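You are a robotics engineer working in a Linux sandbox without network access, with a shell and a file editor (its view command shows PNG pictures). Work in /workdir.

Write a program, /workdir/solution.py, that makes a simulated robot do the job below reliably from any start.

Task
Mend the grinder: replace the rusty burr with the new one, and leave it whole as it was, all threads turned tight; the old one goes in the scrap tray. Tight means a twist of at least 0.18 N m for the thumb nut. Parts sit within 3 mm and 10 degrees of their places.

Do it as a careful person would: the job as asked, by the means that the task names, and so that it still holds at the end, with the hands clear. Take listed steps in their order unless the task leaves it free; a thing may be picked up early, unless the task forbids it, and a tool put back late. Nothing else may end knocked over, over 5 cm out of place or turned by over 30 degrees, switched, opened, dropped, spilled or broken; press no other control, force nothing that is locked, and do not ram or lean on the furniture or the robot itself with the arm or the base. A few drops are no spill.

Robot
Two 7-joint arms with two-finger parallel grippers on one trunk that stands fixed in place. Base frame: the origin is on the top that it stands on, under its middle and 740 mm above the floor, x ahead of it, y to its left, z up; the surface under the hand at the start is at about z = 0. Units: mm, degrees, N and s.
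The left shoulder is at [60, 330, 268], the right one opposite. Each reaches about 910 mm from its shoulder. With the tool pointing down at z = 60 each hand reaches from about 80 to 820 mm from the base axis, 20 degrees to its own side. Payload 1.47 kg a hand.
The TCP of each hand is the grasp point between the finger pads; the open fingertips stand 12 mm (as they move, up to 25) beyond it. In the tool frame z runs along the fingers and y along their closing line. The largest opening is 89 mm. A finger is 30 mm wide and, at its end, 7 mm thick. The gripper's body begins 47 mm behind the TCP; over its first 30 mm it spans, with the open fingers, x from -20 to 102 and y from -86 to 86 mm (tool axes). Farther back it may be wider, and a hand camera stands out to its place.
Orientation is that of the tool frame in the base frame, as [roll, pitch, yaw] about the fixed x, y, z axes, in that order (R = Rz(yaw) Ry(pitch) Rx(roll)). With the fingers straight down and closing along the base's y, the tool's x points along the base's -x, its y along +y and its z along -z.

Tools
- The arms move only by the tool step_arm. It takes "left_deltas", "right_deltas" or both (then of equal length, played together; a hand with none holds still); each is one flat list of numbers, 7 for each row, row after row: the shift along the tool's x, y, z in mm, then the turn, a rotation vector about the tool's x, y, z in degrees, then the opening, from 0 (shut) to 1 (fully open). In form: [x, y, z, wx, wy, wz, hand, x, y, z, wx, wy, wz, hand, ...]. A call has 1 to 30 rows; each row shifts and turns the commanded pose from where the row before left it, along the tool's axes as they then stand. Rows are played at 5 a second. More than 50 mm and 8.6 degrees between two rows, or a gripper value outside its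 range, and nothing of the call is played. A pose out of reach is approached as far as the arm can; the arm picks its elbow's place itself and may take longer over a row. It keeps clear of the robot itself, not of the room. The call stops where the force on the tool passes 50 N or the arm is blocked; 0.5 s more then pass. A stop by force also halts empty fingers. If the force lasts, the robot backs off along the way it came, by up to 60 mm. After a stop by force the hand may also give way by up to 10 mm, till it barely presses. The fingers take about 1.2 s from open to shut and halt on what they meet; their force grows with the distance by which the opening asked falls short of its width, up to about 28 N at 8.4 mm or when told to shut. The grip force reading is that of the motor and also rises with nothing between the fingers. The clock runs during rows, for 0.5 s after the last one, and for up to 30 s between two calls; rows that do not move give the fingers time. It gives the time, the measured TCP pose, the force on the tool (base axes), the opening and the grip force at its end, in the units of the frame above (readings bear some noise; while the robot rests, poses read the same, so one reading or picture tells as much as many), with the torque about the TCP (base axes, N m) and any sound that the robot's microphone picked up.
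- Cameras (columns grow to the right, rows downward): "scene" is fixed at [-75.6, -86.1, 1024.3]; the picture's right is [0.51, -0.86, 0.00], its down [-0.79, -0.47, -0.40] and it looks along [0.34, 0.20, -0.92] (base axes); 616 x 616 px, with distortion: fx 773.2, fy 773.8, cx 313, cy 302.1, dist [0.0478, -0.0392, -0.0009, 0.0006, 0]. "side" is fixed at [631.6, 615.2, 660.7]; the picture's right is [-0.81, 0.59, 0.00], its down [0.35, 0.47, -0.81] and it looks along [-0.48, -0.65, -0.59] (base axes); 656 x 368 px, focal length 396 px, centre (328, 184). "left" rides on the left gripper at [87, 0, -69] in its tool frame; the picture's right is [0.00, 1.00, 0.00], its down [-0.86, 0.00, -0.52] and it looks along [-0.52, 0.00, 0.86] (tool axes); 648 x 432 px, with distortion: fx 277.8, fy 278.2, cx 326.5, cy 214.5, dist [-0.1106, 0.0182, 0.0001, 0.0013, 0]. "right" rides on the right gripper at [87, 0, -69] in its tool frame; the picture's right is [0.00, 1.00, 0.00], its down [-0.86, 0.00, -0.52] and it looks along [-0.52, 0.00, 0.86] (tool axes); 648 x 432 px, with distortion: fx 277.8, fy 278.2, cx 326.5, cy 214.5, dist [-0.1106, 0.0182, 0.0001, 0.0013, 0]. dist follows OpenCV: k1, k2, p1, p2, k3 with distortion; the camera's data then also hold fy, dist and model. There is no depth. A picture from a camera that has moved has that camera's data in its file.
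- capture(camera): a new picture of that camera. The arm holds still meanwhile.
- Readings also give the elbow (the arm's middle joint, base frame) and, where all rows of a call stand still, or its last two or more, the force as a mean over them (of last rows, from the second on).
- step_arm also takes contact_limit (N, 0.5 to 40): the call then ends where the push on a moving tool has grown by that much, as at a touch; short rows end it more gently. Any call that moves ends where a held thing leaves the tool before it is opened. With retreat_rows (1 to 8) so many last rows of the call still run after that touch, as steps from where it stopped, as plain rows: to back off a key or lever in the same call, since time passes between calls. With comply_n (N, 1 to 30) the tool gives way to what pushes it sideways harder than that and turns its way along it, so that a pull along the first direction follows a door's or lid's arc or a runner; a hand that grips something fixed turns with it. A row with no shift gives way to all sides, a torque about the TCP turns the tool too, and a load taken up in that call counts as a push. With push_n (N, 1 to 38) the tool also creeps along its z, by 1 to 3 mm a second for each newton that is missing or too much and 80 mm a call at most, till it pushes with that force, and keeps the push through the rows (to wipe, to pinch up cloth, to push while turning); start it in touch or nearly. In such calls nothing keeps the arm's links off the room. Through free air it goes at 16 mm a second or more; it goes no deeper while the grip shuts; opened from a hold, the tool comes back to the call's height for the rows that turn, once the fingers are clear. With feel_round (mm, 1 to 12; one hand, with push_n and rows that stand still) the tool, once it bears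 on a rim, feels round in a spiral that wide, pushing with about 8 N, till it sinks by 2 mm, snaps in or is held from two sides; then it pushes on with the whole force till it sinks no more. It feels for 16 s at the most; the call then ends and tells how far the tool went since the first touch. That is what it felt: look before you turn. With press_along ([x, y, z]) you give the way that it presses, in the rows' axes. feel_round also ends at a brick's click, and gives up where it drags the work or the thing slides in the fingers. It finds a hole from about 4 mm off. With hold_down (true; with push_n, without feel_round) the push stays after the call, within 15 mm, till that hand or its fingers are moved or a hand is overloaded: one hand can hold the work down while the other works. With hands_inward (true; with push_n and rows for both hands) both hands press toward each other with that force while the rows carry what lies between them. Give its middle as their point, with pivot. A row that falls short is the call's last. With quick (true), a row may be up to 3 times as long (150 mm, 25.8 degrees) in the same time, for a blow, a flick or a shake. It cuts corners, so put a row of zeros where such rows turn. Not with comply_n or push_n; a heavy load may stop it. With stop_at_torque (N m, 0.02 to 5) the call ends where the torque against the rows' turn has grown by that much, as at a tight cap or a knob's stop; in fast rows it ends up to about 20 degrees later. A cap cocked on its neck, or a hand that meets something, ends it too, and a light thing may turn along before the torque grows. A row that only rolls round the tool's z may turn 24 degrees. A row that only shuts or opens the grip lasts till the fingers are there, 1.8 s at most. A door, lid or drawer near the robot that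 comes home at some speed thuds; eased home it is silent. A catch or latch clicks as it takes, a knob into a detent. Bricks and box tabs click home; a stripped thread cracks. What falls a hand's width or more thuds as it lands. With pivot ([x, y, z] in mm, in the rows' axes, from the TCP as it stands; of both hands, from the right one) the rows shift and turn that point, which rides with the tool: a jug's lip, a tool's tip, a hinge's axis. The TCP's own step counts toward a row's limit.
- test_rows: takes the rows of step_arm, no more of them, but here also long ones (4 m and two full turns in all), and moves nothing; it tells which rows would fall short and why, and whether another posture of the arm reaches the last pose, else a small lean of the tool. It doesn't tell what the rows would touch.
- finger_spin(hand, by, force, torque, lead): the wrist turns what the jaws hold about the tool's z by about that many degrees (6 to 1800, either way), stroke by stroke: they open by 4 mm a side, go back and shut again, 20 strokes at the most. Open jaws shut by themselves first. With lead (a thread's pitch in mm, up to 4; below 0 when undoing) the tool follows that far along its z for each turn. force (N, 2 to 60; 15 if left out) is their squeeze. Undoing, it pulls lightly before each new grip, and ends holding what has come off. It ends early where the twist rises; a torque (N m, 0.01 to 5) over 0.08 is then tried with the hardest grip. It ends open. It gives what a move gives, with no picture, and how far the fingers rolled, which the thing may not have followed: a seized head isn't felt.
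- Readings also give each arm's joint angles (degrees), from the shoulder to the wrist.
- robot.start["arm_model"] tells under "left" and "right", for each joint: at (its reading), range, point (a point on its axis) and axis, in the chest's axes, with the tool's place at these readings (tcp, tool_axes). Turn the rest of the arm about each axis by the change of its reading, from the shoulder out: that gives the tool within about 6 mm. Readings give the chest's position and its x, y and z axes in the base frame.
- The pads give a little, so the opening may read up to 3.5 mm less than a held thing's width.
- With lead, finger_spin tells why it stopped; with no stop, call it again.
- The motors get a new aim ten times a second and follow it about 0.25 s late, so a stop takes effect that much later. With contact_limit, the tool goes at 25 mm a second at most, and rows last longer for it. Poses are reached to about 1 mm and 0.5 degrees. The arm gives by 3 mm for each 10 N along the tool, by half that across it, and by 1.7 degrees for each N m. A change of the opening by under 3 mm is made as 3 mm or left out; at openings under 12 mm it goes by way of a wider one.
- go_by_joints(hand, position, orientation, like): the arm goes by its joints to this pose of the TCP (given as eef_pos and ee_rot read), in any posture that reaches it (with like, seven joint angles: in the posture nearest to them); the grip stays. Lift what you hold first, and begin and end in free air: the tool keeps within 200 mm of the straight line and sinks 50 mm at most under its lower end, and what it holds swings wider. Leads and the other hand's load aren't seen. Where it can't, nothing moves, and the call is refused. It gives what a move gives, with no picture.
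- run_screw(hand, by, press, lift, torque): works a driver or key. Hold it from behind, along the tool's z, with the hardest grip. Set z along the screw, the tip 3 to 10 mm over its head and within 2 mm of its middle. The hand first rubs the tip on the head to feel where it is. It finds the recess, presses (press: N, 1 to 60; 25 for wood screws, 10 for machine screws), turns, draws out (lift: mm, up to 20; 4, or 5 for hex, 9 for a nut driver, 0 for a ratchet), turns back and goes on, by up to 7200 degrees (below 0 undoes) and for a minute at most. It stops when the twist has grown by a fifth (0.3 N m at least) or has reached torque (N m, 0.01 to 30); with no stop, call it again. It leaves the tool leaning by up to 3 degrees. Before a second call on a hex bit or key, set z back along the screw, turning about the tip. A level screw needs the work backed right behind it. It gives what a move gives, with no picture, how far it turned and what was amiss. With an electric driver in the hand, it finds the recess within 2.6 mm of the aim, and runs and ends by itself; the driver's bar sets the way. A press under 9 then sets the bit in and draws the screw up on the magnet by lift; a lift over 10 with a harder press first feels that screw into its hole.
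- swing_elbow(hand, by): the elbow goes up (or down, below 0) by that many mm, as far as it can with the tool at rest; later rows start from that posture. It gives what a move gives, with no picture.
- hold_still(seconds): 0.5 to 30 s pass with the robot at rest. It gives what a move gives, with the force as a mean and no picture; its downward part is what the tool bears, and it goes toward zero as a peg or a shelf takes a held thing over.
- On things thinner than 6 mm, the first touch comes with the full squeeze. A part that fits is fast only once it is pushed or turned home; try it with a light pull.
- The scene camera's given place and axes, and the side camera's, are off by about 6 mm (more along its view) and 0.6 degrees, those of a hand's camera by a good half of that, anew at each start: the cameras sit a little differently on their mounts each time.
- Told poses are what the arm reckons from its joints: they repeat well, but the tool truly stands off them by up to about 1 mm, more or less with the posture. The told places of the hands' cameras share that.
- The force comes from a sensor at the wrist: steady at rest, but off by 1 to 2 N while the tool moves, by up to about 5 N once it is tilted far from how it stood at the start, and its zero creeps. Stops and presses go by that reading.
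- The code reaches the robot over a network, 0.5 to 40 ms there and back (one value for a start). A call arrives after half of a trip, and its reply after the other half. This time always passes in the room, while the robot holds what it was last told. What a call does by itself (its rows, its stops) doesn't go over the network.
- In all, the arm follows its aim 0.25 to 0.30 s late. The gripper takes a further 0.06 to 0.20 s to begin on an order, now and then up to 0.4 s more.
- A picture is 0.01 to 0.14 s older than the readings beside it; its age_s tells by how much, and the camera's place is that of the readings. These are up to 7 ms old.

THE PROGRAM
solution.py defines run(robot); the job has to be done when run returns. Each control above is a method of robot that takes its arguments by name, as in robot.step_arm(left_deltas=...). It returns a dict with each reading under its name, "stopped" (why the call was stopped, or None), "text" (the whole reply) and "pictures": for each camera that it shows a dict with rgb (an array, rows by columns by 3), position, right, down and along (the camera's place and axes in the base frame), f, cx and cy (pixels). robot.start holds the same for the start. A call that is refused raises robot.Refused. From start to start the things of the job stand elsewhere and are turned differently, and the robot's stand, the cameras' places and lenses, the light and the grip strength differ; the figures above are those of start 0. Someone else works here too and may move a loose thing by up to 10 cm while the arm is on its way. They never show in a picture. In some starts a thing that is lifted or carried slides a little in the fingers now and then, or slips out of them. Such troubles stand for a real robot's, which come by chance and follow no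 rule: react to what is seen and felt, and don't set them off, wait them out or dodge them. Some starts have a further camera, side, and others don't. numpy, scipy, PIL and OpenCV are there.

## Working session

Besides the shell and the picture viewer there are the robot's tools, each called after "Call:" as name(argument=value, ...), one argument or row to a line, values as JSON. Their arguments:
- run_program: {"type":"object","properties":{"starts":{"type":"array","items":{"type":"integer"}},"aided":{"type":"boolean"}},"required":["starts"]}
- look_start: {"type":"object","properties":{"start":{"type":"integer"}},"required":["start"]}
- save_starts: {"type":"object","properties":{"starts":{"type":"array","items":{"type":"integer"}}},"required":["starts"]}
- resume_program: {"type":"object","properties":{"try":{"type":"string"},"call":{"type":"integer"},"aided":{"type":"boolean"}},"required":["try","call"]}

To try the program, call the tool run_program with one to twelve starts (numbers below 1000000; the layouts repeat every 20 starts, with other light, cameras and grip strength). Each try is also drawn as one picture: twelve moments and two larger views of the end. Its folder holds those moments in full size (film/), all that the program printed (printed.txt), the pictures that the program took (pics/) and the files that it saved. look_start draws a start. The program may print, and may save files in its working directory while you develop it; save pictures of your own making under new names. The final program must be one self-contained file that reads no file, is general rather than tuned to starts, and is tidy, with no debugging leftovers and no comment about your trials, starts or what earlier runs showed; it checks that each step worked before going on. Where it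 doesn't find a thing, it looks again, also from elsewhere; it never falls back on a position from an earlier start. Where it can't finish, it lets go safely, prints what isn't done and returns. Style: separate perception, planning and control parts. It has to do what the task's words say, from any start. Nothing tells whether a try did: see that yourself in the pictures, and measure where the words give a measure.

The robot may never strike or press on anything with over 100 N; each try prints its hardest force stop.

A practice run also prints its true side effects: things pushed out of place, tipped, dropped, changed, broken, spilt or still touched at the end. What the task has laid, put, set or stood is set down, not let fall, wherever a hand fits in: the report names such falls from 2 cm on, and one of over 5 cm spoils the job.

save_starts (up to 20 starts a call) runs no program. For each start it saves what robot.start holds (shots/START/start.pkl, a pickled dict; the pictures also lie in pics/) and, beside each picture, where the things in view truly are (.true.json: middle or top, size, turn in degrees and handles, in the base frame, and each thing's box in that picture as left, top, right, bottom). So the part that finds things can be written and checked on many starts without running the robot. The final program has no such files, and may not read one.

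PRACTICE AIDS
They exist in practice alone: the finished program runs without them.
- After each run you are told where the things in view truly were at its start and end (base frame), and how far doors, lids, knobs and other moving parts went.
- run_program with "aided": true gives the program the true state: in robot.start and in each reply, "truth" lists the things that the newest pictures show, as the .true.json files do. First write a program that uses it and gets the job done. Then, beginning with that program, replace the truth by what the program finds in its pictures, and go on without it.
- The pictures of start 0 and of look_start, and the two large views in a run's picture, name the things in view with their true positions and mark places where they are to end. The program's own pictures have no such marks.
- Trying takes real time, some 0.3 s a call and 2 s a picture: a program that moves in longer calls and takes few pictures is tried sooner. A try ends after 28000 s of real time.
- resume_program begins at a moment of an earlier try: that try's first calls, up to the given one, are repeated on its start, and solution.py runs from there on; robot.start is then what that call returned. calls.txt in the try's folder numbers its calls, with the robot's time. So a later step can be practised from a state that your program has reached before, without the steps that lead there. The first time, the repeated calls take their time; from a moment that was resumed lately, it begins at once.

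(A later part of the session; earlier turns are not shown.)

```bash
cd /workdir/runs/024_start0; grep -v 'test:' log.txt | cut -c1-210 | head -150; grep -c test: log.txt
```

```text
   4.2 go_by_joints left None
   7.8 go_by_joints right None
   9.1    f1  [370.2 -560.0 399.9 y143 l0] err [ 0.4  0.5 -0.2] F [ 0.1  0.  -0.1] Tz -0.01 w 43.5  
   9.1 picture 1
  16.2    f17  [334.7 0.1 397.7 y-130 l0] err [-1.7  0.7 -2.3] F [ 0.  -0.2 -0.1] Tz 0.0 w 43.5  
  16.2 picture 2
  18.6    f8  [275.1 127.0 247.1 y-115 l1] err [-2.5 -0.2 -2.9] F [ 0.  -0.2  0.1] Tz 0.0 w 43.5  
  18.6 picture 3
  21.8    f13  [276.0 126.7 246.9 y145 l1] err [-1.6 -0.5 -3.1] F [ 0.   0.4 -0.4] Tz 0.0 w 43.5  
  21.8 picture 4
  27.6    f26  [275.8 126.7 247.0 y-15 l0] err [-1.8 -0.5 -3. ] F [-0.1 -0.2  0. ] Tz 0.0 w 43.5  
  27.6 picture 5
  29.6    f7  [276.0 126.6 246.9 y-65 l1] err [-1.6 -0.6 -3.1] F [ 0.  -0.2 -0.2] Tz -0.01 w 43.5  
  29.6 picture 6
  29.6 place_grinder [270.6 119.6 -0.0 y-90 t0] -> None cpu0.0
  29.6 calibrate -> (pic3 pic4 pic5) cpu1.6
  29.6 sightings scrap tray pic1 [270.6 119.6  -0. ] 520 True -> ((0.23 [295.7 -124.3 -0.0 y85 t0]) (0.20 [221.9 -130.7 0.0 y175 t0]) (0.18 [288.5 -106.1 -0.0 y-1 t0])) cpu0.4
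  29.6 sightings scrap tray pic2 [270.6 119.6  -0. ] 520 True -> ((0.26 [224.8 -110.4 0.0 y171 t0]) (0.23 [225.2 -132.7 -0.0 y176 t0]) (0.20 [294.6 -110.8 -0.0 y17 t0])) cpu0.5
  29.6 sightings scrap tray pic3 [270.6 119.6  -0. ] 520 True -> ((0.10 [-41.9 -78.3 -0.0 y107 t0]) (0.10 [-54.9 -75.3 -0.0 y114 t0]) (0.09 [-84.1 -65.7 0.0 y23 t0])) cpu0.5
  29.6 sightings scrap tray pic4 [270.6 119.6  -0. ] 520 True -> ((0.21 [294.3 -98.7 0.0 y1 t0]) (0.18 [225.7 -144.1 -0.0 y73 t0]) (0.17 [284.6 -79.9 -0.0 y24 t0])) cpu0.7
  29.6 sightings scrap tray pic5 [270.6 119.6  -0. ] 520 True -> ((0.20 [213.7 -127.2 0.0 y171 t0]) (0.20 [257.3 -70.3 -0.0 y76 t0]) (0.20 [223.8 -97.3 0.0 y164 t0])) cpu0.4
  29.6 sightings scrap tray pic6 [270.6 119.6  -0. ] 520 True -> ((0.12 [-44.1 -38.3 0.0 y89 t0]) (0.10 [-68.9 -66.1 0.0 y98 t0]) (0.09 [-47.4 -53.0 -0.0 y52 t0])) cpu0.4
  29.6 spot scrap tray (pic1 pic2 pic3) -> None cpu2.8
  29.6 sightings new burr pic1 [270.6 119.6  -0. ] 520 True -> ((0.70 [151.6 -12.8 1.0 y33 t0]) (0.32 [446.9 -8.4 1.0 y14 t0]) (0.31 [30.3 -30.5 1.0 y84 t0])) cpu1.1
  29.6 sightings new burr pic2 [270.6 119.6  -0. ] 520 True -> ((0.46 [660.8 -145.9 1.0 y39 t0]) (0.35 [-22.2 25.8 1.0 y61 t0]) (0.33 [-6.0 36.5 1.0 y27 t0])) cpu1.0
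  29.6 sightings new burr pic3 [270.6 119.6  -0. ] 520 True -> ((0.37 [-24.1 28.5 1.0 y48 t0]) (0.33 [37.7 -263.6 1.0 y85 t0]) (0.29 [125.6 -308.6 1.0 y61 t0])) cpu1.1
  29.6 sightings new burr pic4 [270.6 119.6  -0. ] 520 True -> ((0.34 [1.7 41.5 1.0 y36 t0]) (0.34 [30.2 -31.3 1.0 y37 t0]) (0.33 [45.4 -25.7 1.0 y-0 t0])) cpu1.1
  29.6 sightings new burr pic5 [270.6 119.6  -0. ] 520 True -> ((0.54 [152.4 -11.7 1.0 y28 t0]) (0.31 [441.6 127.5 1.0 y2 t0]) (0.30 [502.3 226.6 1.0 y73 t0])) cpu1.1
  29.6 sightings new burr pic6 [270.6 119.6  -0. ] 520 True -> ((0.48 [151.9 -11.9 1.0 y14 t0]) (0.34 [-24.8 24.3 1.0 y57 t0]) (0.31 [48.5 -8.1 1.0 y0 t0])) cpu1.0
  29.6 spot new burr (pic1 pic2 pic3) -> None cpu6.5
  29.6 plan thumb nut aside [277.6 127.2 250.0 y115 t180] -> Plan(aside hold[-0.0 0.0 27.0 y45 l0] n4) cpu0.3
  42.2    f4  [269.2 118.8 233.3 y-45 l0] err [-1.4 -0.8 -2.7] F [ 0.3 -0.3 -0.1] Tz 0.0 w 43.5  
  43.0    f1  [268.0 118.7 217.9 y-45 l1] err [-2.6 -0.9 -3.1] F [ 0.1 -0.4  0. ] Tz 0.0 w 43.5  
  43.7    f1  [271.0 119.9 221.1 y-45 l0] err [0.4 0.3 0.1] F [ 0.  -0.3 -0.1] Tz 0.0 w 43.5  
  45.5    f6 {'contact_limit': 6} [271.2 120.3 191.2 y-45 l0] err [0.6 0.7 0.2] F [ 0.1 -0.3  0. ] Tz 0.0 w 43.5  
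  46.8    f1  [271.0 120.1 191.2 y-45 l0] err [0.4 0.5 0.2] F [-0.6 -1.3  0.3] Tz 0.04 w 26.8  
  46.8 pick thumb nut Plan(aside hold[-0.0 0.0 27.0 y45 l0] n4) -> True cpu0.0
  46.8 stroke -> (-150 120) cpu0.1
  48.5    f1  [271.0 120.1 191.2 y-45 l0] err [0.4 0.5 0.2] F [ 0.2 -0.3  0.1] Tz 0.0 w 39.1  true-believed [-1.  -0.1  0.1] tilt 0 yaw -90.0
  51.1    f10  [271.3 119.6 191.4 y95 l0] err [ 0.7 -0.   0.4] F [ 0.1 -0.2 -0.1] Tz 0.0 w 39.1  true-believed [-1.3  0.3 -0.1] tilt 0 yaw -90.0
  51.9    f1  [271.2 119.5 191.4 y95 l0] err [ 0.6 -0.1  0.4] F [ 0.1 -0.3 -0.1] Tz -0.01 w 39.1  true-believed [-1.2  0.4 -0.1] tilt 0 yaw -90.0
  52.6    f1  [269.8 120.0 190.2 y95 l0] err [-0.8  0.4 -0.8] F [ 0.1 -0.3  0. ] Tz 0.0 w 39.1  true-believed [ 0.2 -0.   1.1] tilt 0 yaw -90.0
  53.4    f1  [271.1 119.7 191.3 y95 l0] err [0.5 0.1 0.3] F [ 0.2 -0.2  0. ] Tz 0.0 w 39.1  true-believed [-1.1  0.2 -0. ] tilt 0 yaw -90.0
  54.5    f1  [270.8 119.6 191.5 y95 l0] err [ 0.2 -0.   0.5] F [ 0.  -0.3  0.2] Tz -0.04 w 27.6  true-believed [-0.8  0.3 -0.2] tilt 0 yaw -90.0
  57.5    f12  [270.2 120.3 192.5 y5 l0] err [-0.4  0.7  0.8] F [-0.4  3.3 -1.5] Tz -0.03 w 27.2  true-believed [-0.2 -0.3 -0.2] tilt 0 yaw -175.0
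  58.3    f1  [270.2 120.3 192.5 y5 l0] err [-0.4  0.7 -3.2] F [  1.4   8.3 -10.3] Tz -0.01 w 27.2  true-believed [-0.2 -0.3 -0.2] tilt 0 yaw -175.0
  59.0    f1  [270.2 120.3 192.5 y5 l0] err [-0.4  0.7  0.8] F [-0.4  3.6 -1.4] Tz -0.01 w 27.2  true-believed [-0.2 -0.3 -0.2] tilt 0 yaw -175.0
  59.0 on_thread -> True cpu0.0
  60.4    f1  [270.2 120.3 192.4 y6 l0] err [-0.4  0.7  0.7] F [ 0.2 -0.2 -0.2] Tz -0.01 w 39.1  true-believed [-0.2 -0.3 -0.1] tilt 0 yaw -175.0
  63.4    f12  [270.1 119.7 192.6 y95 l0] err [-0.5  0.1  0.9] F [ 0.  -0.3  0. ] Tz -0.01 w 39.1  true-believed [-0.1  0.1 -0.3] tilt 0 yaw -175.0
  64.1    f1  [271.0 119.6 191.9 y95 l0] err [ 0.4 -0.   0.2] F [ 0.1 -0.4  0. ] Tz 0.0 w 39.1  true-believed [-1.1  0.4  0.4] tilt 0 yaw -175.0
  65.5    f1  [270.8 119.7 192.1 y95 l0] err [0.2 0.1 0.4] F [-1.5 -0.2  0.4] Tz 0.01 w 26.8  true-believed [-0.7  0.3  0.2] tilt 0 yaw -175.0
  68.4    f12  [270.1 120.1 193.1 y5 l0] err [-0.5  0.5  0.6] F [-2.7 -1.1  0.5] Tz -0.04 w 26.8  true-believed [-0.1 -0.1 -0.8] tilt 0 yaw 95.0
  69.2    f1  [270.2 120.1 193.1 y5 l0] err [-0.4  0.5 -3.4] F [-1.1  4.  -8.3] Tz -0.01 w 26.8  true-believed [-0.2 -0.1 -0.8] tilt 0 yaw 95.0
  69.9    f1  [270.2 120.1 193.1 y5 l0] err [-0.4  0.5  0.6] F [-2.8 -0.7  0.4] Tz 0.01 w 26.8  true-believed [-0.2 -0.1 -0.8] tilt 0 yaw 95.0
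  69.9 on_thread -> True cpu0.0
  70.9    f1  [271.7 120.0 192.9 y5 l0] err [1.1 0.4 0.4] F [ 0.1 -0.4  0. ] Tz 0.0 w 39.1  true-believed [-1.7  0.  -0.6] tilt 0 yaw 95.0
  73.8    f12  [271.6 119.2 193.5 y95 l0] err [ 1.  -0.4  1. ] F [ 0.  -0.1 -0.1] Tz -0.01 w 39.1  true-believed [-1.6  0.7 -1.2] tilt 0 yaw 95.0
  74.6    f1  [270.5 120.2 191.7 y95 l0] err [-0.1  0.6 -0.8] F [ 0.1 -0.4 -0.2] Tz 0.0 w 39.1  true-believed [-0.5 -0.2  0.6] tilt 0 yaw 95.0
  75.3    f1  [270.7 120.1 192.8 y95 l0] err [0.1 0.5 0.3] F [ 0.  -0.5  0. ] Tz 0.0 w 39.1  true-believed [-0.7 -0.1 -0.5] tilt 0 yaw 95.0
  76.7    f1  [270.7 119.4 192.9 y95 l0] err [ 0.1 -0.2  0.4] F [-0.3 -0.3  0.2] Tz 0.0 w 26.8  true-believed [-0.7  0.6 -0.6] tilt 0 yaw 95.0
  79.6    f12  [269.6 120.1 193.9 y5 l0] err [-1.   0.5  0.7] F [-1.   1.   0.1] Tz 0.02 w 26.8  true-believed [ 0.4 -0.2 -0.6] tilt 0 yaw 5.0
  80.4    f1  [269.6 120.1 193.9 y5 l0] err [-1.   0.5 -3.3] F [ 0.9  6.7 -9. ] Tz -0.01 w 26.8  true-believed [ 0.4 -0.2 -0.6] tilt 0 yaw 5.0
  81.1    f1  [269.6 120.1 193.9 y5 l0] err [-1.   0.5  0.7] F [-1.   2.3 -0.3] Tz 0.02 w 26.8  true-believed [ 0.4 -0.2 -0.6] tilt 0 yaw 5.0
  81.1 on_thread -> True cpu0.0
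  82.3    f1  [270.0 119.4 193.6 y5 l0] err [-0.6 -0.2  0.4] F [ 0.  -0.4 -0.1] Tz -0.01 w 39.1  true-believed [-0.1  0.7 -0.3] tilt 0 yaw 5.0
  85.2    f12  [270.8 118.7 193.7 y94 l0] err [ 0.2 -0.9  0.5] F [ 0.2 -0.3  0.1] Tz -0.01 w 39.1  true-believed [-0.8  1.3 -0.4] tilt 0 yaw 5.0
  86.0    f1  [269.8 120.3 193.1 y95 l0] err [-0.8  0.7 -0.1] F [ 0.2 -0.4 -0.1] Tz -0.01 w 39.1  true-believed [ 0.1 -0.3  0.2] tilt 0 yaw 5.0
  86.7    f1  [271.5 119.6 193.0 y95 l0] err [ 0.9 -0.  -0.2] F [ 0.3 -0.3  0.1] Tz -0.01 w 39.1  true-believed [-1.6  0.3  0.3] tilt 0 yaw 5.0
  87.5    f1  [270.3 119.9 194.2 y95 l1] err [-0.3  0.3  1. ] F [ 0.2 -0.4  0.1] Tz -0.01 w 39.1  true-believed [-0.1 -0.  -0.9] tilt 0 yaw 5.0
  88.6    f1  [270.8 120.0 194.3 y95 l0] err [0.2 0.4 1.1] F [ 1.6 -0.1  0.1] Tz -0.01 w 27.2  true-believed [-0.7 -0.1 -1. ] tilt 0 yaw 5.0
  91.6    f12  [270.5 120.3 195.1 y5 l0] err [-0.1  0.7  1.1] F [ 1.1 -1.   0.6] Tz 0.02 w 26.8  true-believed [-0.5 -0.3 -0.8] tilt 0 yaw -85.0
  92.3    f1  [270.5 120.2 195.1 y4 l0] err [-0.1  0.6 -2.9] F [ 2.9  3.9 -8.6] Tz 0.02 w 26.8  true-believed [-0.5 -0.2 -0.8] tilt 0 yaw -85.0
  93.1    f1  [270.5 120.2 195.1 y4 l0] err [-0.1  0.6  1.1] F [ 0.8 -0.5 -0.2] Tz 0.02 w 26.8  true-believed [-0.5 -0.2 -0.8] tilt 0 yaw -85.0
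  93.1 on_thread -> True cpu0.0
  94.0    f1  [270.4 120.3 195.1 y4 l0] err [-0.2  0.7  1.1] F [ 0.2 -0.3 -0.1] Tz 0.0 w 39.1  true-believed [-0.4 -0.3 -0.8] tilt 0 yaw -85.0
  97.0    f12  [270.3 119.8 195.3 y94 l0] err [-0.3  0.2  1.3] F [ 0.  -0.5  0.1] Tz 0.0 w 39.1  true-believed [-0.2  0.1 -1. ] tilt 0 yaw -85.0
  98.3    f1  [270.7 119.8 195.3 y94 l0] err [0.1 0.2 1.3] F [ 1.7 -0.1  0.1] Tz -0.02 w 26.8  true-believed [-0.7  0.1 -1. ] tilt 0 yaw -85.0
 101.3    f12  [270.4 120.3 196.3 y5 l0] err [-0.2  0.7  1.6] F [ 0.7 -0.2  0.4] Tz -0.03 w 26.8  true-believed [-0.4 -0.3 -1. ] tilt 0 yaw -175.0
 102.0    f1  [270.4 120.3 196.3 y4 l0] err [-0.2  0.7 -2.4] F [ 2.3  4.5 -8.4] Tz 0.01 w 26.8  true-believed [-0.4 -0.3 -1. ] tilt 0 yaw -175.0
 102.8    f1  [270.4 120.3 196.3 y4 l0] err [-0.2  0.7  1.6] F [0.5 0.  0. ] Tz 0.02 w 26.8  true-believed [-0.4 -0.3 -1. ] tilt 0 yaw -175.0
 102.8 on_thread -> True cpu0.0
 103.7    f1  [270.4 120.3 196.3 y4 l0] err [-0.2  0.7  1.6] F [ 0.1 -0.2  0. ] Tz -0.01 w 39.1  true-believed [-0.4 -0.3 -1. ] tilt 0 yaw -175.0
 106.7    f12  [270.4 119.6 195.6 y95 l0] err [-0.2 -0.   0.9] F [-0.1 -0.2 -0.1] Tz -0.01 w 39.1  true-believed [-0.3  0.3 -0.3] tilt 0 yaw -175.0
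 108.0    f1  [270.8 119.6 195.7 y95 l0] err [ 0.2 -0.   1. ] F [1.3 0.  0.2] Tz -0.01 w 26.8  true-believed [-0.7  0.3 -0.4] tilt 0 yaw -175.0
 111.0    f12  [270.0 120.2 196.5 y5 l0] err [-0.6  0.6  1. ] F [ 0.7  3.1 -0.9] Tz -0.03 w 26.8  true-believed [-0.  -0.2 -1.2] tilt 0 yaw 95.0
 111.7    f1  [270.0 120.1 196.6 y5 l0] err [-0.6  0.5 -2.9] F [ 2.2  7.1 -7.6] Tz -0.03 w 26.8  true-believed [-0.  -0.1 -1.3] tilt 0 yaw 95.0
 112.5    f1  [270.0 120.2 196.5 y5 l0] err [-0.6  0.6  1. ] F [ 0.9  1.  -0.7] Tz 0.02 w 26.8  true-believed [-0.  -0.2 -1.2] tilt 0 yaw 95.0
 112.5 on_thread -> True cpu0.0
 113.6    f1  [270.6 119.3 197.8 y5 l0] err [-0.  -0.3  2.3] F [-0.2 -0.3 -0.1] Tz -0.01 w 39.1  true-believed [-0.6  0.7 -2.5] tilt 0 yaw 95.0
 116.6    f12  [270.4 120.0 196.9 y94 l0] err [-0.2  0.4  1.4] F [-0.1 -0.2  0.1] Tz -0.01 w 39.1  true-believed [-0.3  0.  -1.6] tilt 0 yaw 95.0
 117.7    f1  [270.6 120.0 197.0 y94 l0] err [-0.   0.4  1.5] F [ 0.6 -0.1  0.1] Tz -0.02 w 27.2  true-believed [-0.5 -0.  -1.7] tilt 0 yaw 95.0
 120.7    f12  [270.4 120.3 197.9 y4 l0] err [-0.2  0.7  1.7] F [0.4 0.8 0. ] Tz -0.03 w 26.8  true-believed [-0.4 -0.3 -1.6] tilt 0 yaw 5.0
 121.4    f1  [270.4 120.3 197.9 y5 l0] err [-0.2  0.7 -2.3] F [ 1.5  4.  -6.9] Tz -0.01 w 26.8  true-believed [-0.4 -0.3 -1.6] tilt 0 yaw 5.0
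 123.0    f1  [270.4 120.3 197.9 y5 l0] err [-0.2  0.7  1.7] F [ 0.   0.2 -0.7] Tz 0.01 w 26.8  true-believed [-0.4 -0.3 -1.6] tilt 0 yaw 5.0
 123.0 on_thread -> True cpu0.0
 124.9    f1  [270.3 120.4 198.8 y5 l0] err [-0.3  0.8  2.6] F [-0.1 -0.2  0.1] Tz 0.0 w 39.1  true-believed [-0.3 -0.4 -2.5] tilt 0 yaw 5.0
 127.8    f12  [270.4 119.6 197.9 y95 l0] err [-0.2 -0.   1.7] F [ 0.  -0.2 -0.1] Tz 0.0 w 39.1  true-believed [-0.3  0.3 -1.6] tilt 0 yaw 5.0
 128.6    f1  [270.5 120.3 196.7 y95 l0] err [-0.1  0.7  0.5] F [-0.1 -0.2  0. ] Tz -0.01 w 39.1  true-believed [-0.4 -0.4 -0.4] tilt 0 yaw 5.0
 129.3    f1  [270.7 119.7 196.4 y95 l0] err [0.1 0.1 0.2] F [-0.1 -0.2  0. ] Tz 0.0 w 39.1  true-believed [-0.7  0.3 -0.1] tilt 0 yaw 5.0
 130.7    f1  [270.6 119.7 196.4 y95 l0] err [-0.   0.1  0.2] F [-0.5 -0.2  0.1] Tz -0.01 w 27.2  true-believed [-0.6  0.3 -0.1] tilt 0 yaw 5.0
 133.6    f12  [269.5 120.1 197.6 y6 l0] err [-1.1  0.5  0.6] F [-0.9  3.4 -0.6] Tz -0.03 w 27.2  true-believed [ 0.4 -0.2 -0.3] tilt 0 yaw -85.0
 134.4    f1  [269.5 120.0 197.6 y6 l0] err [-1.1  0.4 -3.4] F [ 1.   8.7 -9.6] Tz -0.03 w 26.8  true-believed [ 0.4 -0.1 -0.3] tilt 0 yaw -85.0
 135.1    f1  [269.4 120.1 197.6 y5 l0] err [-1.2  0.5  0.6] F [-0.9  2.1 -0.2] Tz 0.02 w 26.8  true-believed [ 0.5 -0.2 -0.3] tilt 0 yaw -85.0
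 135.1 on_thread -> True cpu0.0
 136.3    f1  [270.4 118.9 197.2 y5 l0] err [-0.2 -0.7  0.2] F [ 0.  -0.2  0.1] Tz -0.01 w 39.1  true-believed [-0.5  1.1  0.1] tilt 0 yaw -85.0
 139.2    f12  [271.2 119.7 197.1 y95 l0] err [0.6 0.1 0.1] F [ 0.1 -0.3  0.2] Tz -0.01 w 39.1  true-believed [-1.2  0.3  0.2] tilt 0 yaw -85.0
 140.0    f1  [269.9 119.4 197.1 y95 l0] err [-0.7 -0.2  0.1] F [ 0.1 -0.2  0.1] Tz -0.01 w 39.1  true-believed [0.1 0.5 0.2] tilt 0 yaw -85.0
 140.7    f1  [270.8 119.6 197.1 y95 l0] err [ 0.2 -0.   0.1] F [ 0.  -0.2  0.2] Tz -0.01 w 39.1  true-believed [-0.9  0.3  0.2] tilt 0 yaw -85.0
 142.1    f1  [270.5 119.6 197.1 y95 l0] err [-0.1 -0.   0.1] F [-1.1 -0.2  0.4] Tz 0.0 w 26.8  true-believed [-0.6  0.3  0.2] tilt 0 yaw -85.0
 145.0    f12  [270.3 120.0 198.1 y5 l0] err [-0.3  0.4  0.4] F [-1.3  2.7 -0.5] Tz -0.01 w 26.8  true-believed [-0.4  0.   0.2] tilt 0 yaw -175.0
 145.9    f1  [270.7 119.3 202.5 y5 l0] err [ 0.1 -0.3  0.8] F [-0.2 -0.2 -0.5] Tz -0.01 w 26.8  true-believed [ 0.1 -0.3 -0.2] tilt 0 yaw -175.0
 145.9 on_thread -> False cpu0.0
 147.3    f4 {'contact_limit': 7} [270.8 119.9 212.6 y4 l0] err [0.2 0.3 0.9] F [ 0.  -0.2 -0.7] Tz -0.02 w 26.8  true-believed [ 0.  -0.9 -0.3] tilt 0 yaw -175.0
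 147.3 unscrew -> None cpu0.2
 148.2    f2  [271.0 119.3 234.8 y4 l0] err [ 0.4 -0.3  1.1] F [-0.1 -0.2 -0.6] Tz -0.01 w 26.8  true-believed [-0.1 -0.2 -0.5] tilt 0 yaw -175.0
 150.6    f8  [131.2 120.0 47.9 y15 l0] err [ 0.6  0.4 -0.1] F [ 0.1 -0.2 -0.7] Tz -0.01 w 26.8  true-believed [-0.3 -0.   0.4] tilt 0 yaw -165.0
 150.6 carry aside -> [130.6 119.6 28.0 y-165 t180] cpu0.2
 153.4    f12 {'contact_limit': 3} [131.5 120.6 27.5 y15 l0] err [0.9 1.  7.5] F [ 0.  -0.3  0.4] Tz -0.01 w 26.8 stopped in row 11 (right hand): the force on the tool changed by as mu true-believed [ 0.4 -0.6 
 154.6    f1  [131.5 120.6 27.4 y15 l0] err [ 0.9  1.  -0.1] F [-0.1 -0.3  0. ] Tz 0.0 w 44.5  true-believed [ 0.4 -0.6 -0.1] tilt 0 yaw -165.0
 155.7    f3  [131.4 120.1 72.2 y15 l0] err [ 0.8  0.5 -0.3] F [ 0.2 -0.2 -0.1] Tz -0.01 w 44.5  
 155.7 picture 7
 155.7 confirm thumb nut pic7 -> [132.1 119.6 -0.0 y-30 t0] cpu0.1
 155.7 set_down aside -> None cpu0.4
 155.7 plan crank aside [130.6 119.6 72.5 y-165 t180] -> Plan(aside hold[-0.0 0.0 27.0 y-0 l0] n19) cpu0.2
 160.5    f19  [270.3 119.7 222.5 y-90 l0] err [-0.3  0.1  0.5] F [ 0.  -0.1  0. ] Tz -0.01 w 44.5  
 161.4    f1  [270.3 119.7 222.5 y-90 l0] err [-0.3  0.1  0.5] F [0. 0. 0.] Tz -0.01 w 39.1  
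 162.2    f1  [271.0 119.4 206.9 y-90 l0] err [ 0.4 -0.2 -0.1] F [-0.2 -0.2 -0.1] Tz -0.01 w 39.1  
 163.9    f6 {'contact_limit': 6} [270.5 119.8 177.2 y-90 l0] err [-0.1  0.2  0.2] F [ 0.  -0.2  0.1] Tz -0.01 w 39.1  
 165.3    f1  [270.5 119.7 177.2 y-90 l0] err [-0.1  0.1  0.2] F [ 0.  -0.3  0.3] Tz 0.0 w 22.4  
 165.3 pick crank Plan(aside hold[-0.0 0.0 27.0 y-0 l0] n19) -> True cpu0.0
 166.6    f4  [270.3 119.5 213.3 y-90 l0] err [-0.3 -0.1  0.3] F [-0.1  0.  -0.8] Tz -0.01 w 22.4  true-believed [ 1.  -1.3 -2.3] tilt 4 yaw -89.0
 169.4    f10  [212.4 295.2 46.9 y-120 l0] err [ 1.7  0.7 -0.1] F [ 0.  -0.1 -0.5] Tz -0.01 w 22.4  true-believed [-0.3 -1.4 -1.8] tilt 5 yaw -119.0
 169.4 carry aside -> [210.7 294.5 27.0 y60 t180] cpu0.2
 172.2    f12 {'contact_limit': 3} [212.2 294.7 25.7 y-120 l0] err [1.5 0.2 6.7] F [0.  0.3 0.7] Tz -0.01 w 22.4 stopped in row 12 (right hand): the force on the tool changed by as mu true-believed [-0.  -0.9  
 173.4    f1  [212.1 294.6 25.6 y-120 l0] err [ 1.4  0.1 -0.1] F [0.  0.  0.3] Tz 0.0 w 39.1  true-believed [ 0.1 -0.8  1.4] tilt 0 yaw -119.0
 174.6    f3  [212.3 294.3 71.2 y-120 l0] err [ 1.6 -0.2  0.5] F [ 0.1 -0.1  0. ] Tz -0.01 w 39.1  
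 175.9    f1  [212.3 294.3 71.2 y-120 l0] err [ 1.6 -0.2  0.5] F [ 0.1 -0.1 -0.1] Tz -0.01 w 44.5  
 175.9 picture 8
 175.9 confirm crank pic8 -> [212.8 295.1 -0.0 y-119 t0] cpu0.1
 175.9 set_down aside -> None cpu0.4
 175.9 plan lid aside [210.7 294.5 70.7 y60 t180] -> Plan(aside hold[-0.0 0.0 46.0 y-45 l0] n10) cpu0.3
 179.0    f10  [271.3 119.4 205.3 y-135 l0] err [ 0.7 -0.2  0.3] F [ 0.  -0.2 -0.2] Tz -0.01 w 44.5  
 180.3    f1  [271.4 119.5 205.3 y-135 l0] err [ 0.8 -0.1  0.3] F [ 0.  -0.2  0. ] Tz -0.01 w 41.2  
 181.0    f1  [271.2 119.5 190.4 y-135 l0] err [ 0.6 -0.1  0.4] F [ 0.  -0.2  0.2] Tz 0.0 w 41.2  
 181.8    f1  [270.7 120.1 190.1 y-135 l0] err [0.1 0.5 0.1] F [ 0.  -0.3  0.1] Tz -0.01 w 41.2  
 183.5    f6 {'contact_limit': 6} [270.9 119.5 160.0 y-135 l0] err [ 0.3 -0.1  0. ] F [ 0.1 -0.1  0.1] Tz -0.01 w 41.2  
 184.9    f1  [270.6 119.7 160.0 y-135 l0] err [-0.   0.1  0. ] F [ 0.2 -0.5  0.2] Tz -0.01 w 24.9  
 184.9 pick lid Plan(aside hold[-0.0 0.0 46.0 y-45 l0] n10) -> True cpu0.0
 186.8    f7  [270.2 119.1 232.4 y-135 l0] err [-0.4 -0.5  0.4] F [ 0.1 -0.1 -0.9] Tz -0.02 w 24.9  true-believed [-0.1 -0.1  0.3] tilt 0 yaw -90.0
272
```

View /workdir/runs/024_start0/film.png

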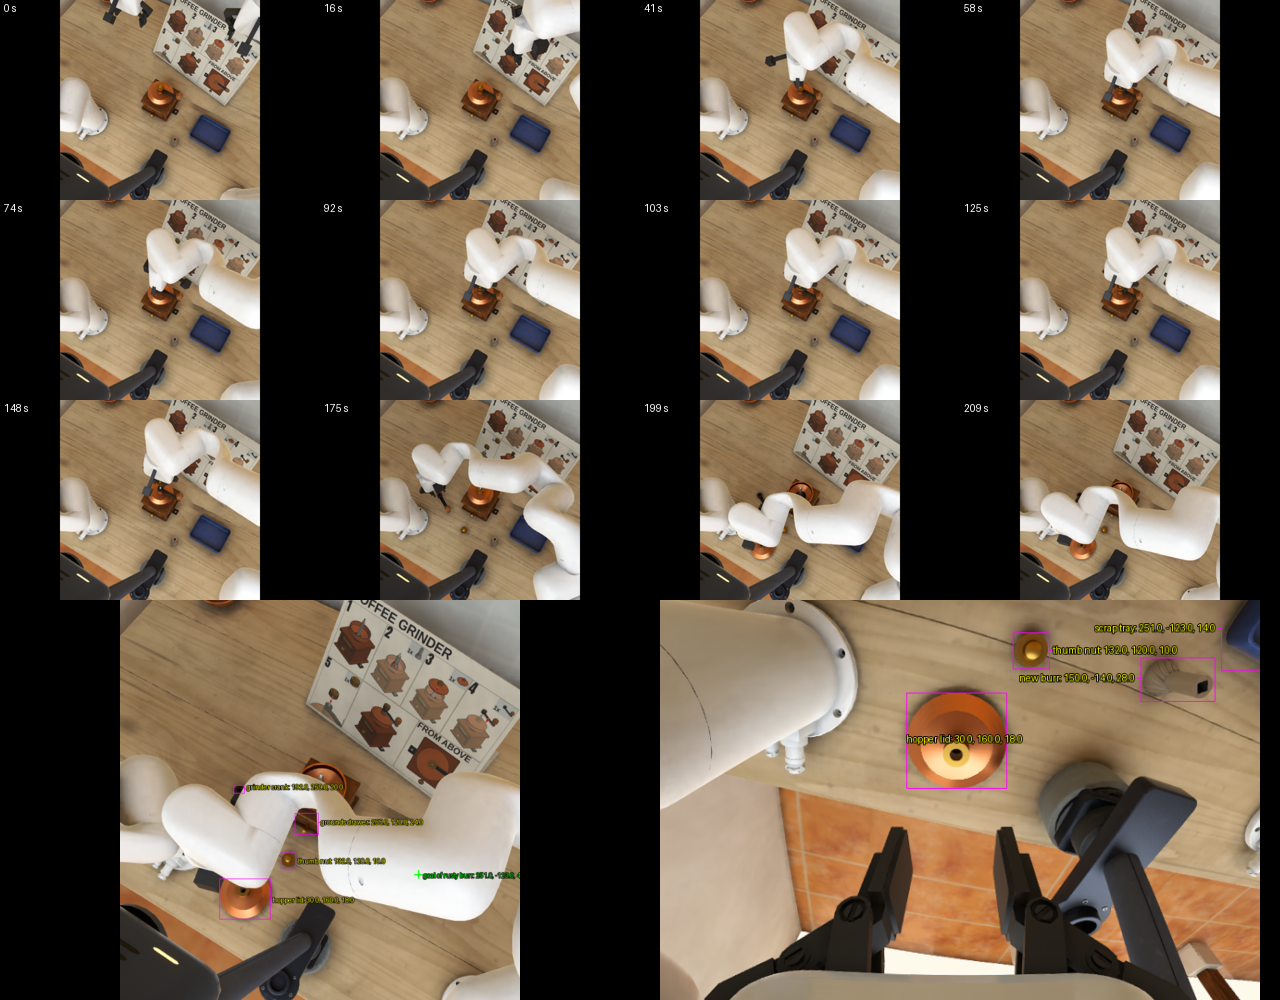

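```bash
cd /workdir && wc -l src/*.py && cat src/g1.py src/s1.py src/m1.py
```

```text
  540 src/c1.py
   50 src/g0.py
   74 src/g1.py
  105 src/m1.py
  306 src/n1.py
  232 src/p1.py
  123 src/p2.py
   83 src/s0.py
  105 src/s1.py
 1618 total
"""Mends a hand coffee grinder: swaps the rusty burr for the new one and closes it up again.

The file has five parts: geometry, what is known of the things, perception, planning and control.
Lengths are in mm, angles in degrees, and poses are 4 x 4 matrices in the base frame.
"""
import math
import re
from dataclasses import dataclass
from functools import cached_property, lru_cache
from itertools import chain, islice, product

import cv2
import numpy as np
from numpy.linalg import inv, norm
from scipy import ndimage
from scipy.spatial.transform import Rotation

# ---------------------------------------------------------------------------- geometry

AHEAD, LEFT, UP = np.eye(3)


def wrap(angle, period=360.0):
    return (angle + period / 2) % period - period / 2


def heading(angle):
    return np.array([math.cos(math.radians(angle)), math.sin(math.radians(angle)), 0.0])


def bearing(vector):
    return math.degrees(math.atan2(vector[1], vector[0]))


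def unit(vectors):
    return vectors / np.maximum(norm(vectors, axis=-1, keepdims=True), 1e-9)


def turn(axis, angle):
    return Rotation.from_rotvec(np.asarray(axis, float) * angle, degrees=True).as_matrix()


def frame(at=(0, 0, 0), axes=np.eye(3)):
    pose = np.eye(4)
    pose[:3, :3], pose[:3, 3] = axes, at
    return pose


def apply(pose, points):
    return points @ pose[:3, :3].T + pose[:3, 3]


def shifted(pose, by):
    return frame(by) @ pose


def nudge(step):
    """The motion of a shift and a rotation vector, given as six numbers."""
    return frame(step[:3], turn(step[3:], 1.0))


def tilt_of(pose):
    return math.degrees(math.acos(np.clip(pose[2, 2], -1, 1)))


def gap(a, b):
    """The level distance between two poses."""
    return norm(a[:2, 3] - b[:2, 3])


def grid(*ranges):
    return np.stack(np.meshgrid(*ranges, indexing='ij'), -1).astype(float)


class Shape:
    """A rigid thing made of turned solids and boxes, as voxels, surface points and edges.

    lathes: (colour, centre, profile); the profile's (radius, height) points go round it anticlockwise.
    boxes: (colour, lowest corner, highest corner).
    """

    def __init__(self, lathes=(), boxes=()):
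        self.lathes = [(c, np.array(at, float), np.array(p, float)) for c, at, p in lathes]
        self.boxes = [(c, np.array(lo, float), np.array(hi, float)) for c, lo, hi in boxes]
        spans = [(lo, hi) for _, lo, hi in self.boxes]
        for _, at, profile in self.lathes:
            r, z = profile[:, 0].max(), profile[:, 1]
            spans.append((at + [-r, -r, z.min()], at + [r, r, z.max()]))
        low, high = np.min(spans, (0, 1)), np.max(spans, (0, 1))
        self.middle, self.size = (low + high) / 2, norm(high - low)
        self.spacing = self.size / 45
        self._fill(np.floor(low) - 2, np.ceil(high) + 2)
        self._trace()

    def with_part(self, part, height):
        rise = height * UP
        return Shape(self.lathes + [(c, at + rise, p) for c, at, p in part.lathes],
                     self.boxes + [(c, lo + rise, hi + rise) for c, lo, hi in part.boxes])

    def _fill(self, low, high):
        x, y, z = np.ix_(*[np.arange(a, b) + 0.5 for a, b in zip(low, high)])
        labels = np.zeros((x.size, y.size, z.size), np.uint8)
        for colour, at, profile in self.lathes:
            section = np.zeros((4 * z.size, 4 * (x.size + y.size)), np.uint8)
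            cv2.fillPoly(section, [np.int32(4 * (profile + [0, at[2] - low[2]]))], 1)
            labels[section[np.int32(4 * (z - low[2])), np.int32(4 * np.hypot(x - at[0], y - at[1]))] > 0] = colour
        for colour, lo, hi in self.boxes:
            labels[(x > lo[0]) & (x < hi[0]) & (y > lo[1]) & (y < hi[1]) & (z > lo[2]) & (z < hi[2])] = colour
        self.corner, self.core = low, ndimage.binary_erosion(labels > 0)
        cells = np.random.default_rng(0).permutation(np.argwhere((labels > 0) & ~self.core))
        self.skin, self.colours = cells + low + 0.5, labels[tuple(cells.T)]
        density = ndimage.gaussian_filter(np.float32(labels > 0), 1.0)
        self.normals = unit(np.stack([density[tuple((cells - step).T)] - density[tuple((cells + step).T)]
                                      for step in np.eye(3, dtype=int)], 1))

    def _trace(self):
        """Rows of a point on a sharp edge, the edge's direction and the normals of its two faces."""
        rows = []
        for _, at, profile in self.lathes:
            sides = unit(np.diff(profile, axis=0))
            for (r, z), before, after in zip(profile[1:], sides, sides[1:]):
                for angle in np.linspace(0, 360, int(6.3 * r / self.spacing), endpoint=False):
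                    out = heading(angle)
                    rows.append([at + r * out + z * UP, heading(angle + 90),
                                 before[1] * out - before[0] * UP, after[1] * out - after[0] * UP])
        for _, lo, hi in self.boxes:
            for k in range(3):
                along, a, b = np.roll(np.eye(3), -k, axis=0)
                count = int((hi - lo)[k] / self.spacing)
                for p, q in ((a, b), (a, -b), (-a, b), (-a, -b)):
                    for s in (np.arange(count) + 0.5) / max(count, 1) * 2 - 1:
                        rows.append([(lo + hi) / 2 + (hi - lo) / 2 * (p + q + s * along), along, p, q])
        self.edges = np.array(rows)

    def _limbs(self, eye):
        """Where lines of sight graze the turned solids."""
        points, tangents = [], []
        for _, at, profile in self.lathes:
            off = eye - at
            for (r0, z0), (r1, z1) in zip(profile, profile[1:]):
                cosine = (r0 + (r1 - r0) * (off[2] - z0) / (z1 - z0)) / (norm(off[:2]) + 1e-6) if z1 > z0 else 2
                count = round(math.hypot(r1 - r0, z1 - z0) / self.spacing)
                for sign in (1, -1) if abs(cosine) < 1 else ():
                    out = heading(bearing(off) + sign * math.degrees(math.acos(cosine)))
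                    side = (r1 - r0) * out + (z1 - z0) * UP
                    points += [at + r0 * out + z0 * UP + side * (k + 0.5) / count for k in range(count)]
                    tangents += [unit(side)] * count
        return np.reshape(points, (-1, 3)), np.reshape(tangents, (-1, 3))

    def hides(self, points, eye):
        """Whether the shape lies between each point and the eye, all in its own frame."""
        steps = np.arange(1.5, self.size, 1.5)[:, None, None]
        cells = np.int32(points - self.corner + steps * unit(eye - points))
        return self.core.flat[np.ravel_multi_index(cells.T, self.core.shape, mode='clip')].any(1)

    def outline(self, eye):
        """Points, directions and weights of the edges seen from the eye; silhouettes weigh most."""
        facing = (np.einsum('nkd,nd->nk', self.edges[:, 2:], eye - self.edges[:, 0]) > 0).sum(1)
        limbs, along = self._limbs(eye)
        points = np.vstack([self.edges[facing > 0, 0], limbs])
        tangents = np.vstack([self.edges[facing > 0, 1], along])
        weights = np.r_[np.where(facing[facing > 0] == 1, 1.0, 0.4), np.ones(len(limbs))]
        seen = ~self.hides(points, eye)
        return points[seen], tangents[seen], weights[seen]

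    def face(self, eye):
        """Surface points that are seen from the eye, with their colours."""
        front = np.flatnonzero((self.normals[:1500] * unit(eye - self.skin[:1500])).sum(1) > 0.45)[:200]
        seen = front[~self.hides(self.skin[front], eye)]
        return self.skin[seen], self.colours[seen]

    @lru_cache(maxsize=None)
    def template(self, direction):
        """A sparse outline and face, as seen from a whole-numbered direction."""
        eye = self.middle + 400 * unit(np.array(direction, float))
        outline, (points, colours) = self.outline(eye), self.face(eye)
        some = np.random.default_rng(0).permutation(len(outline[0]))[:60]
        few = np.concatenate([np.flatnonzero(colours == c)[:14] for c in set(colours)])
        return [a[some] for a in outline], (points[few], colours[few])


# ---------------------------------------------------------------------------- the things

# Mean and spread of log red/green, log green/blue and log green, relative to the table's wood.
COLOURS = np.array([
    [(0.02, 0.01, -0.25), (0.055, 0.06, 0.38)],
    [(0.26, 0.80, -0.50), (0.09, 0.24, 0.50)],
    [(0.42, 0.36, -0.40), (0.12, 0.22, 0.45)],
    [(-0.03, -0.15, -1.25), (0.09, 0.11, 0.35)],
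    [(0.40, 0.33, -1.00), (0.09, 0.18, 0.35)],
    [(0.35, 0.38, -0.90), (0.08, 0.15, 0.45)],
    [(0.41, 0.05, -1.40), (0.08, 0.10, 0.40)],
    [(-0.06, -0.12, -0.15), (0.07, 0.10, 0.35)],
    [(0.10, -0.10, -2.00), (0.25, 0.40, 0.55)],
    [(-0.30, -0.67, -0.95), (0.12, 0.14, 0.40)]], np.float32)
TABLE, BRASS, COPPER, IRON, WALNUT, BEECH, RUST, STEEL, HOLE, BLUE = range(len(COLOURS))
TABLE_COLOUR = (0.21, 0.32, 4.9)


@dataclass(eq=False)
class Part:
    name: str
    shape: Shape
    period: int = 0  # the turn after which it looks the same when upright; 0 if it is round
    rests: tuple = ()  # roll and pitch of the ways it can lie, besides standing upright
    seat: float = 0  # the height of its foot in the grinder
    grip: float = 0  # the height of the TCP above its foot in the working grasp
    width: float = 0  # between the fingers in that grasp
    necks: tuple = ()  # middle and width of round places that can be grasped from any side
    topple: float = 0  # let go at up to this tilt, it settles upright


def round_hole(radius, height):
    return HOLE, (0, 0, height), [(0, -0.6), (radius, -0.6), (radius, 0.6), (0, 0.6)]


def square_hole(height):
    return HOLE, (-4, -4, height - 0.6), (4, 4, height + 0.6)


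def burr(name, colour):
    profile = [(0, 0), (16.5, 0), (9.9, 22.4), (8.75, 22.4), (8.75, 56), (0, 56)]
    shape = Shape([(colour, (0, 0, 0), profile)], [square_hole(0), square_hole(56)])
    return Part(name, shape, 90, rests=((0, 98),), seat=66, grip=68, width=17.3, necks=(((0, 0, 44), 17.5),), topple=12)


OLD_BURR, NEW_BURR = burr('rusty burr', RUST), burr('new burr', STEEL)
NUT = Part('thumb nut', Shape(
    [(BRASS, (0, 0, 0), [(0, 0), (13.5, 0), (13.5, 13), (8.1, 13), (7, 17.3), (0, 20)]), round_hole(3, 0)]),
    rests=((0, 90), (0, 153)), seat=164, grip=27, width=27, necks=(((0, 0, 7), 27),), topple=24)
CRANK = Part('crank', Shape(
    [(IRON, (0, 0, 0), [(0, 0), (11, 0), (11, 14), (0, 14)]),
     (BEECH, (79, 0, 0), [(0, 3), (5.5, 3), (11.5, 21), (12.3, 33), (5.5, 40), (0, 40)])],
    [(IRON, (5, -6.5, 0), (86.5, 6.5, 3)), square_hole(14)]), 360,
    rests=((85, 0), (-85, 0), (152, -14), (-152, -14)), seat=150, grip=27, width=22,
    necks=(((79, 0, 28), 24.6), ((0, 0, 7), 22)), topple=12)
LID = Part('lid', Shape(
    [(COPPER, (0, 0, 0), [(0, 16.5), (12.5, 16.5), (34, 12), (42, 6.5), (42, 0), (44.5, 0), (44.5, 6.3), (50.2, 6.3),
                          (50.2, 7.7), (35.4, 16.6), (12.2, 20.3), (12.2, 36), (0, 36)]),
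     (BRASS, (0, 0, 0), [(0, 34), (12.2, 34), (12.2, 36), (0, 36)]), round_hole(5.8, 17), round_hole(5.8, 36)]),
    rests=((0, 143), (0, 180)), seat=114, grip=46, width=25, necks=(((0, 0, 29), 25),), topple=12)
TRAY = Part('scrap tray', Shape(boxes=[
    (BLUE, (-66, -51, 0), (66, 51, 4)), (BLUE, (-70, -55, 0), (-65, 55, 28)), (BLUE, (65, -55, 0), (70, 55, 28)),
    (BLUE, (-70, -55, 0), (70, -50, 28)), (BLUE, (-70, 50, 0), (70, 55, 28))]), 180)
BODY = Part('grinder', Shape(
    [(COPPER, (0, 0, 0), [(21, 84), (27, 84), (46, 104), (49.7, 120), (46.3, 120), (44, 104), (21, 89), (21, 84)]),
     (BRASS, (0, -68, 30), [(0, -7), (7, -3), (7, 3), (0, 7)]),
     (STEEL, (0, 0, 0), [(0, 84), (3.5, 84), (3.5, 174), (0, 174)])],
    [(WALNUT, (-60.5, -60.5, 0), (60.5, 60.5, 6.5)), (WALNUT, (-52, -52, 6.5), (52, 52, 76)),
     (WALNUT, (-58.7, -58.7, 76), (58.7, 58.7, 83.6)),
     (IRON, (60, -11.5, 0), (82.7, 11.5, 3)), (IRON, (-82.7, -11.5, 0), (-60, 11.5, 3))]), 360)
COVER = (LID, CRANK, NUT)
SPINDLE_TIP = 174
TRAY_FLOOR = 4
PITCH = 1.0  # of the nut's thread
FINGERTIP = 24.5  # beyond the TCP
FULL_OPENING = 88.7
OPENING = 44  # for travelling and looking


@lru_cache(maxsize=None)
def grinder_with(parts):
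    shape = BODY.shape
    for part in parts:
        shape = shape.with_part(part.shape, part.seat)
    return Part('grinder', shape, 360)


def finger_boxes(opening):
    """Opposite corners of boxes round both fingers and their links, in the tool frame."""
    half = opening / 2
    boxes = [((-10, half, 12), (10, half + 8, FINGERTIP)), ((-15, half, -8), (15, half + 12, 12)),
             ((-15, half, -25), (15, half + 20, -8)), ((-15, half, -47), (15, half + 32, -25))]
    return [np.multiply(box, (1, side, 1)) for box in boxes for side in (1, -1)]


@lru_cache(maxsize=None)
def hand_points(opening):
    """Points all over the fingers, the gripper's body, its camera and the wrist, in the tool frame."""
    side = opening / 2 + 42
    near = finger_boxes(opening) + [((-20, -side, -77), (20, side, -47)), ((20, -25, -100), (102, 25, -47))]
    far = [((-45, -65, -150), (45, 65, -77)), ((-75, -75, -300), (75, 75, -170))]
    return np.vstack([grid(*[np.linspace(a, b, 2 + int(abs(b - a) / step)) for a, b in zip(*box)]).reshape(-1, 3)
                      for boxes, step in ((near, 16), (far, 45)) for box in boxes])
```

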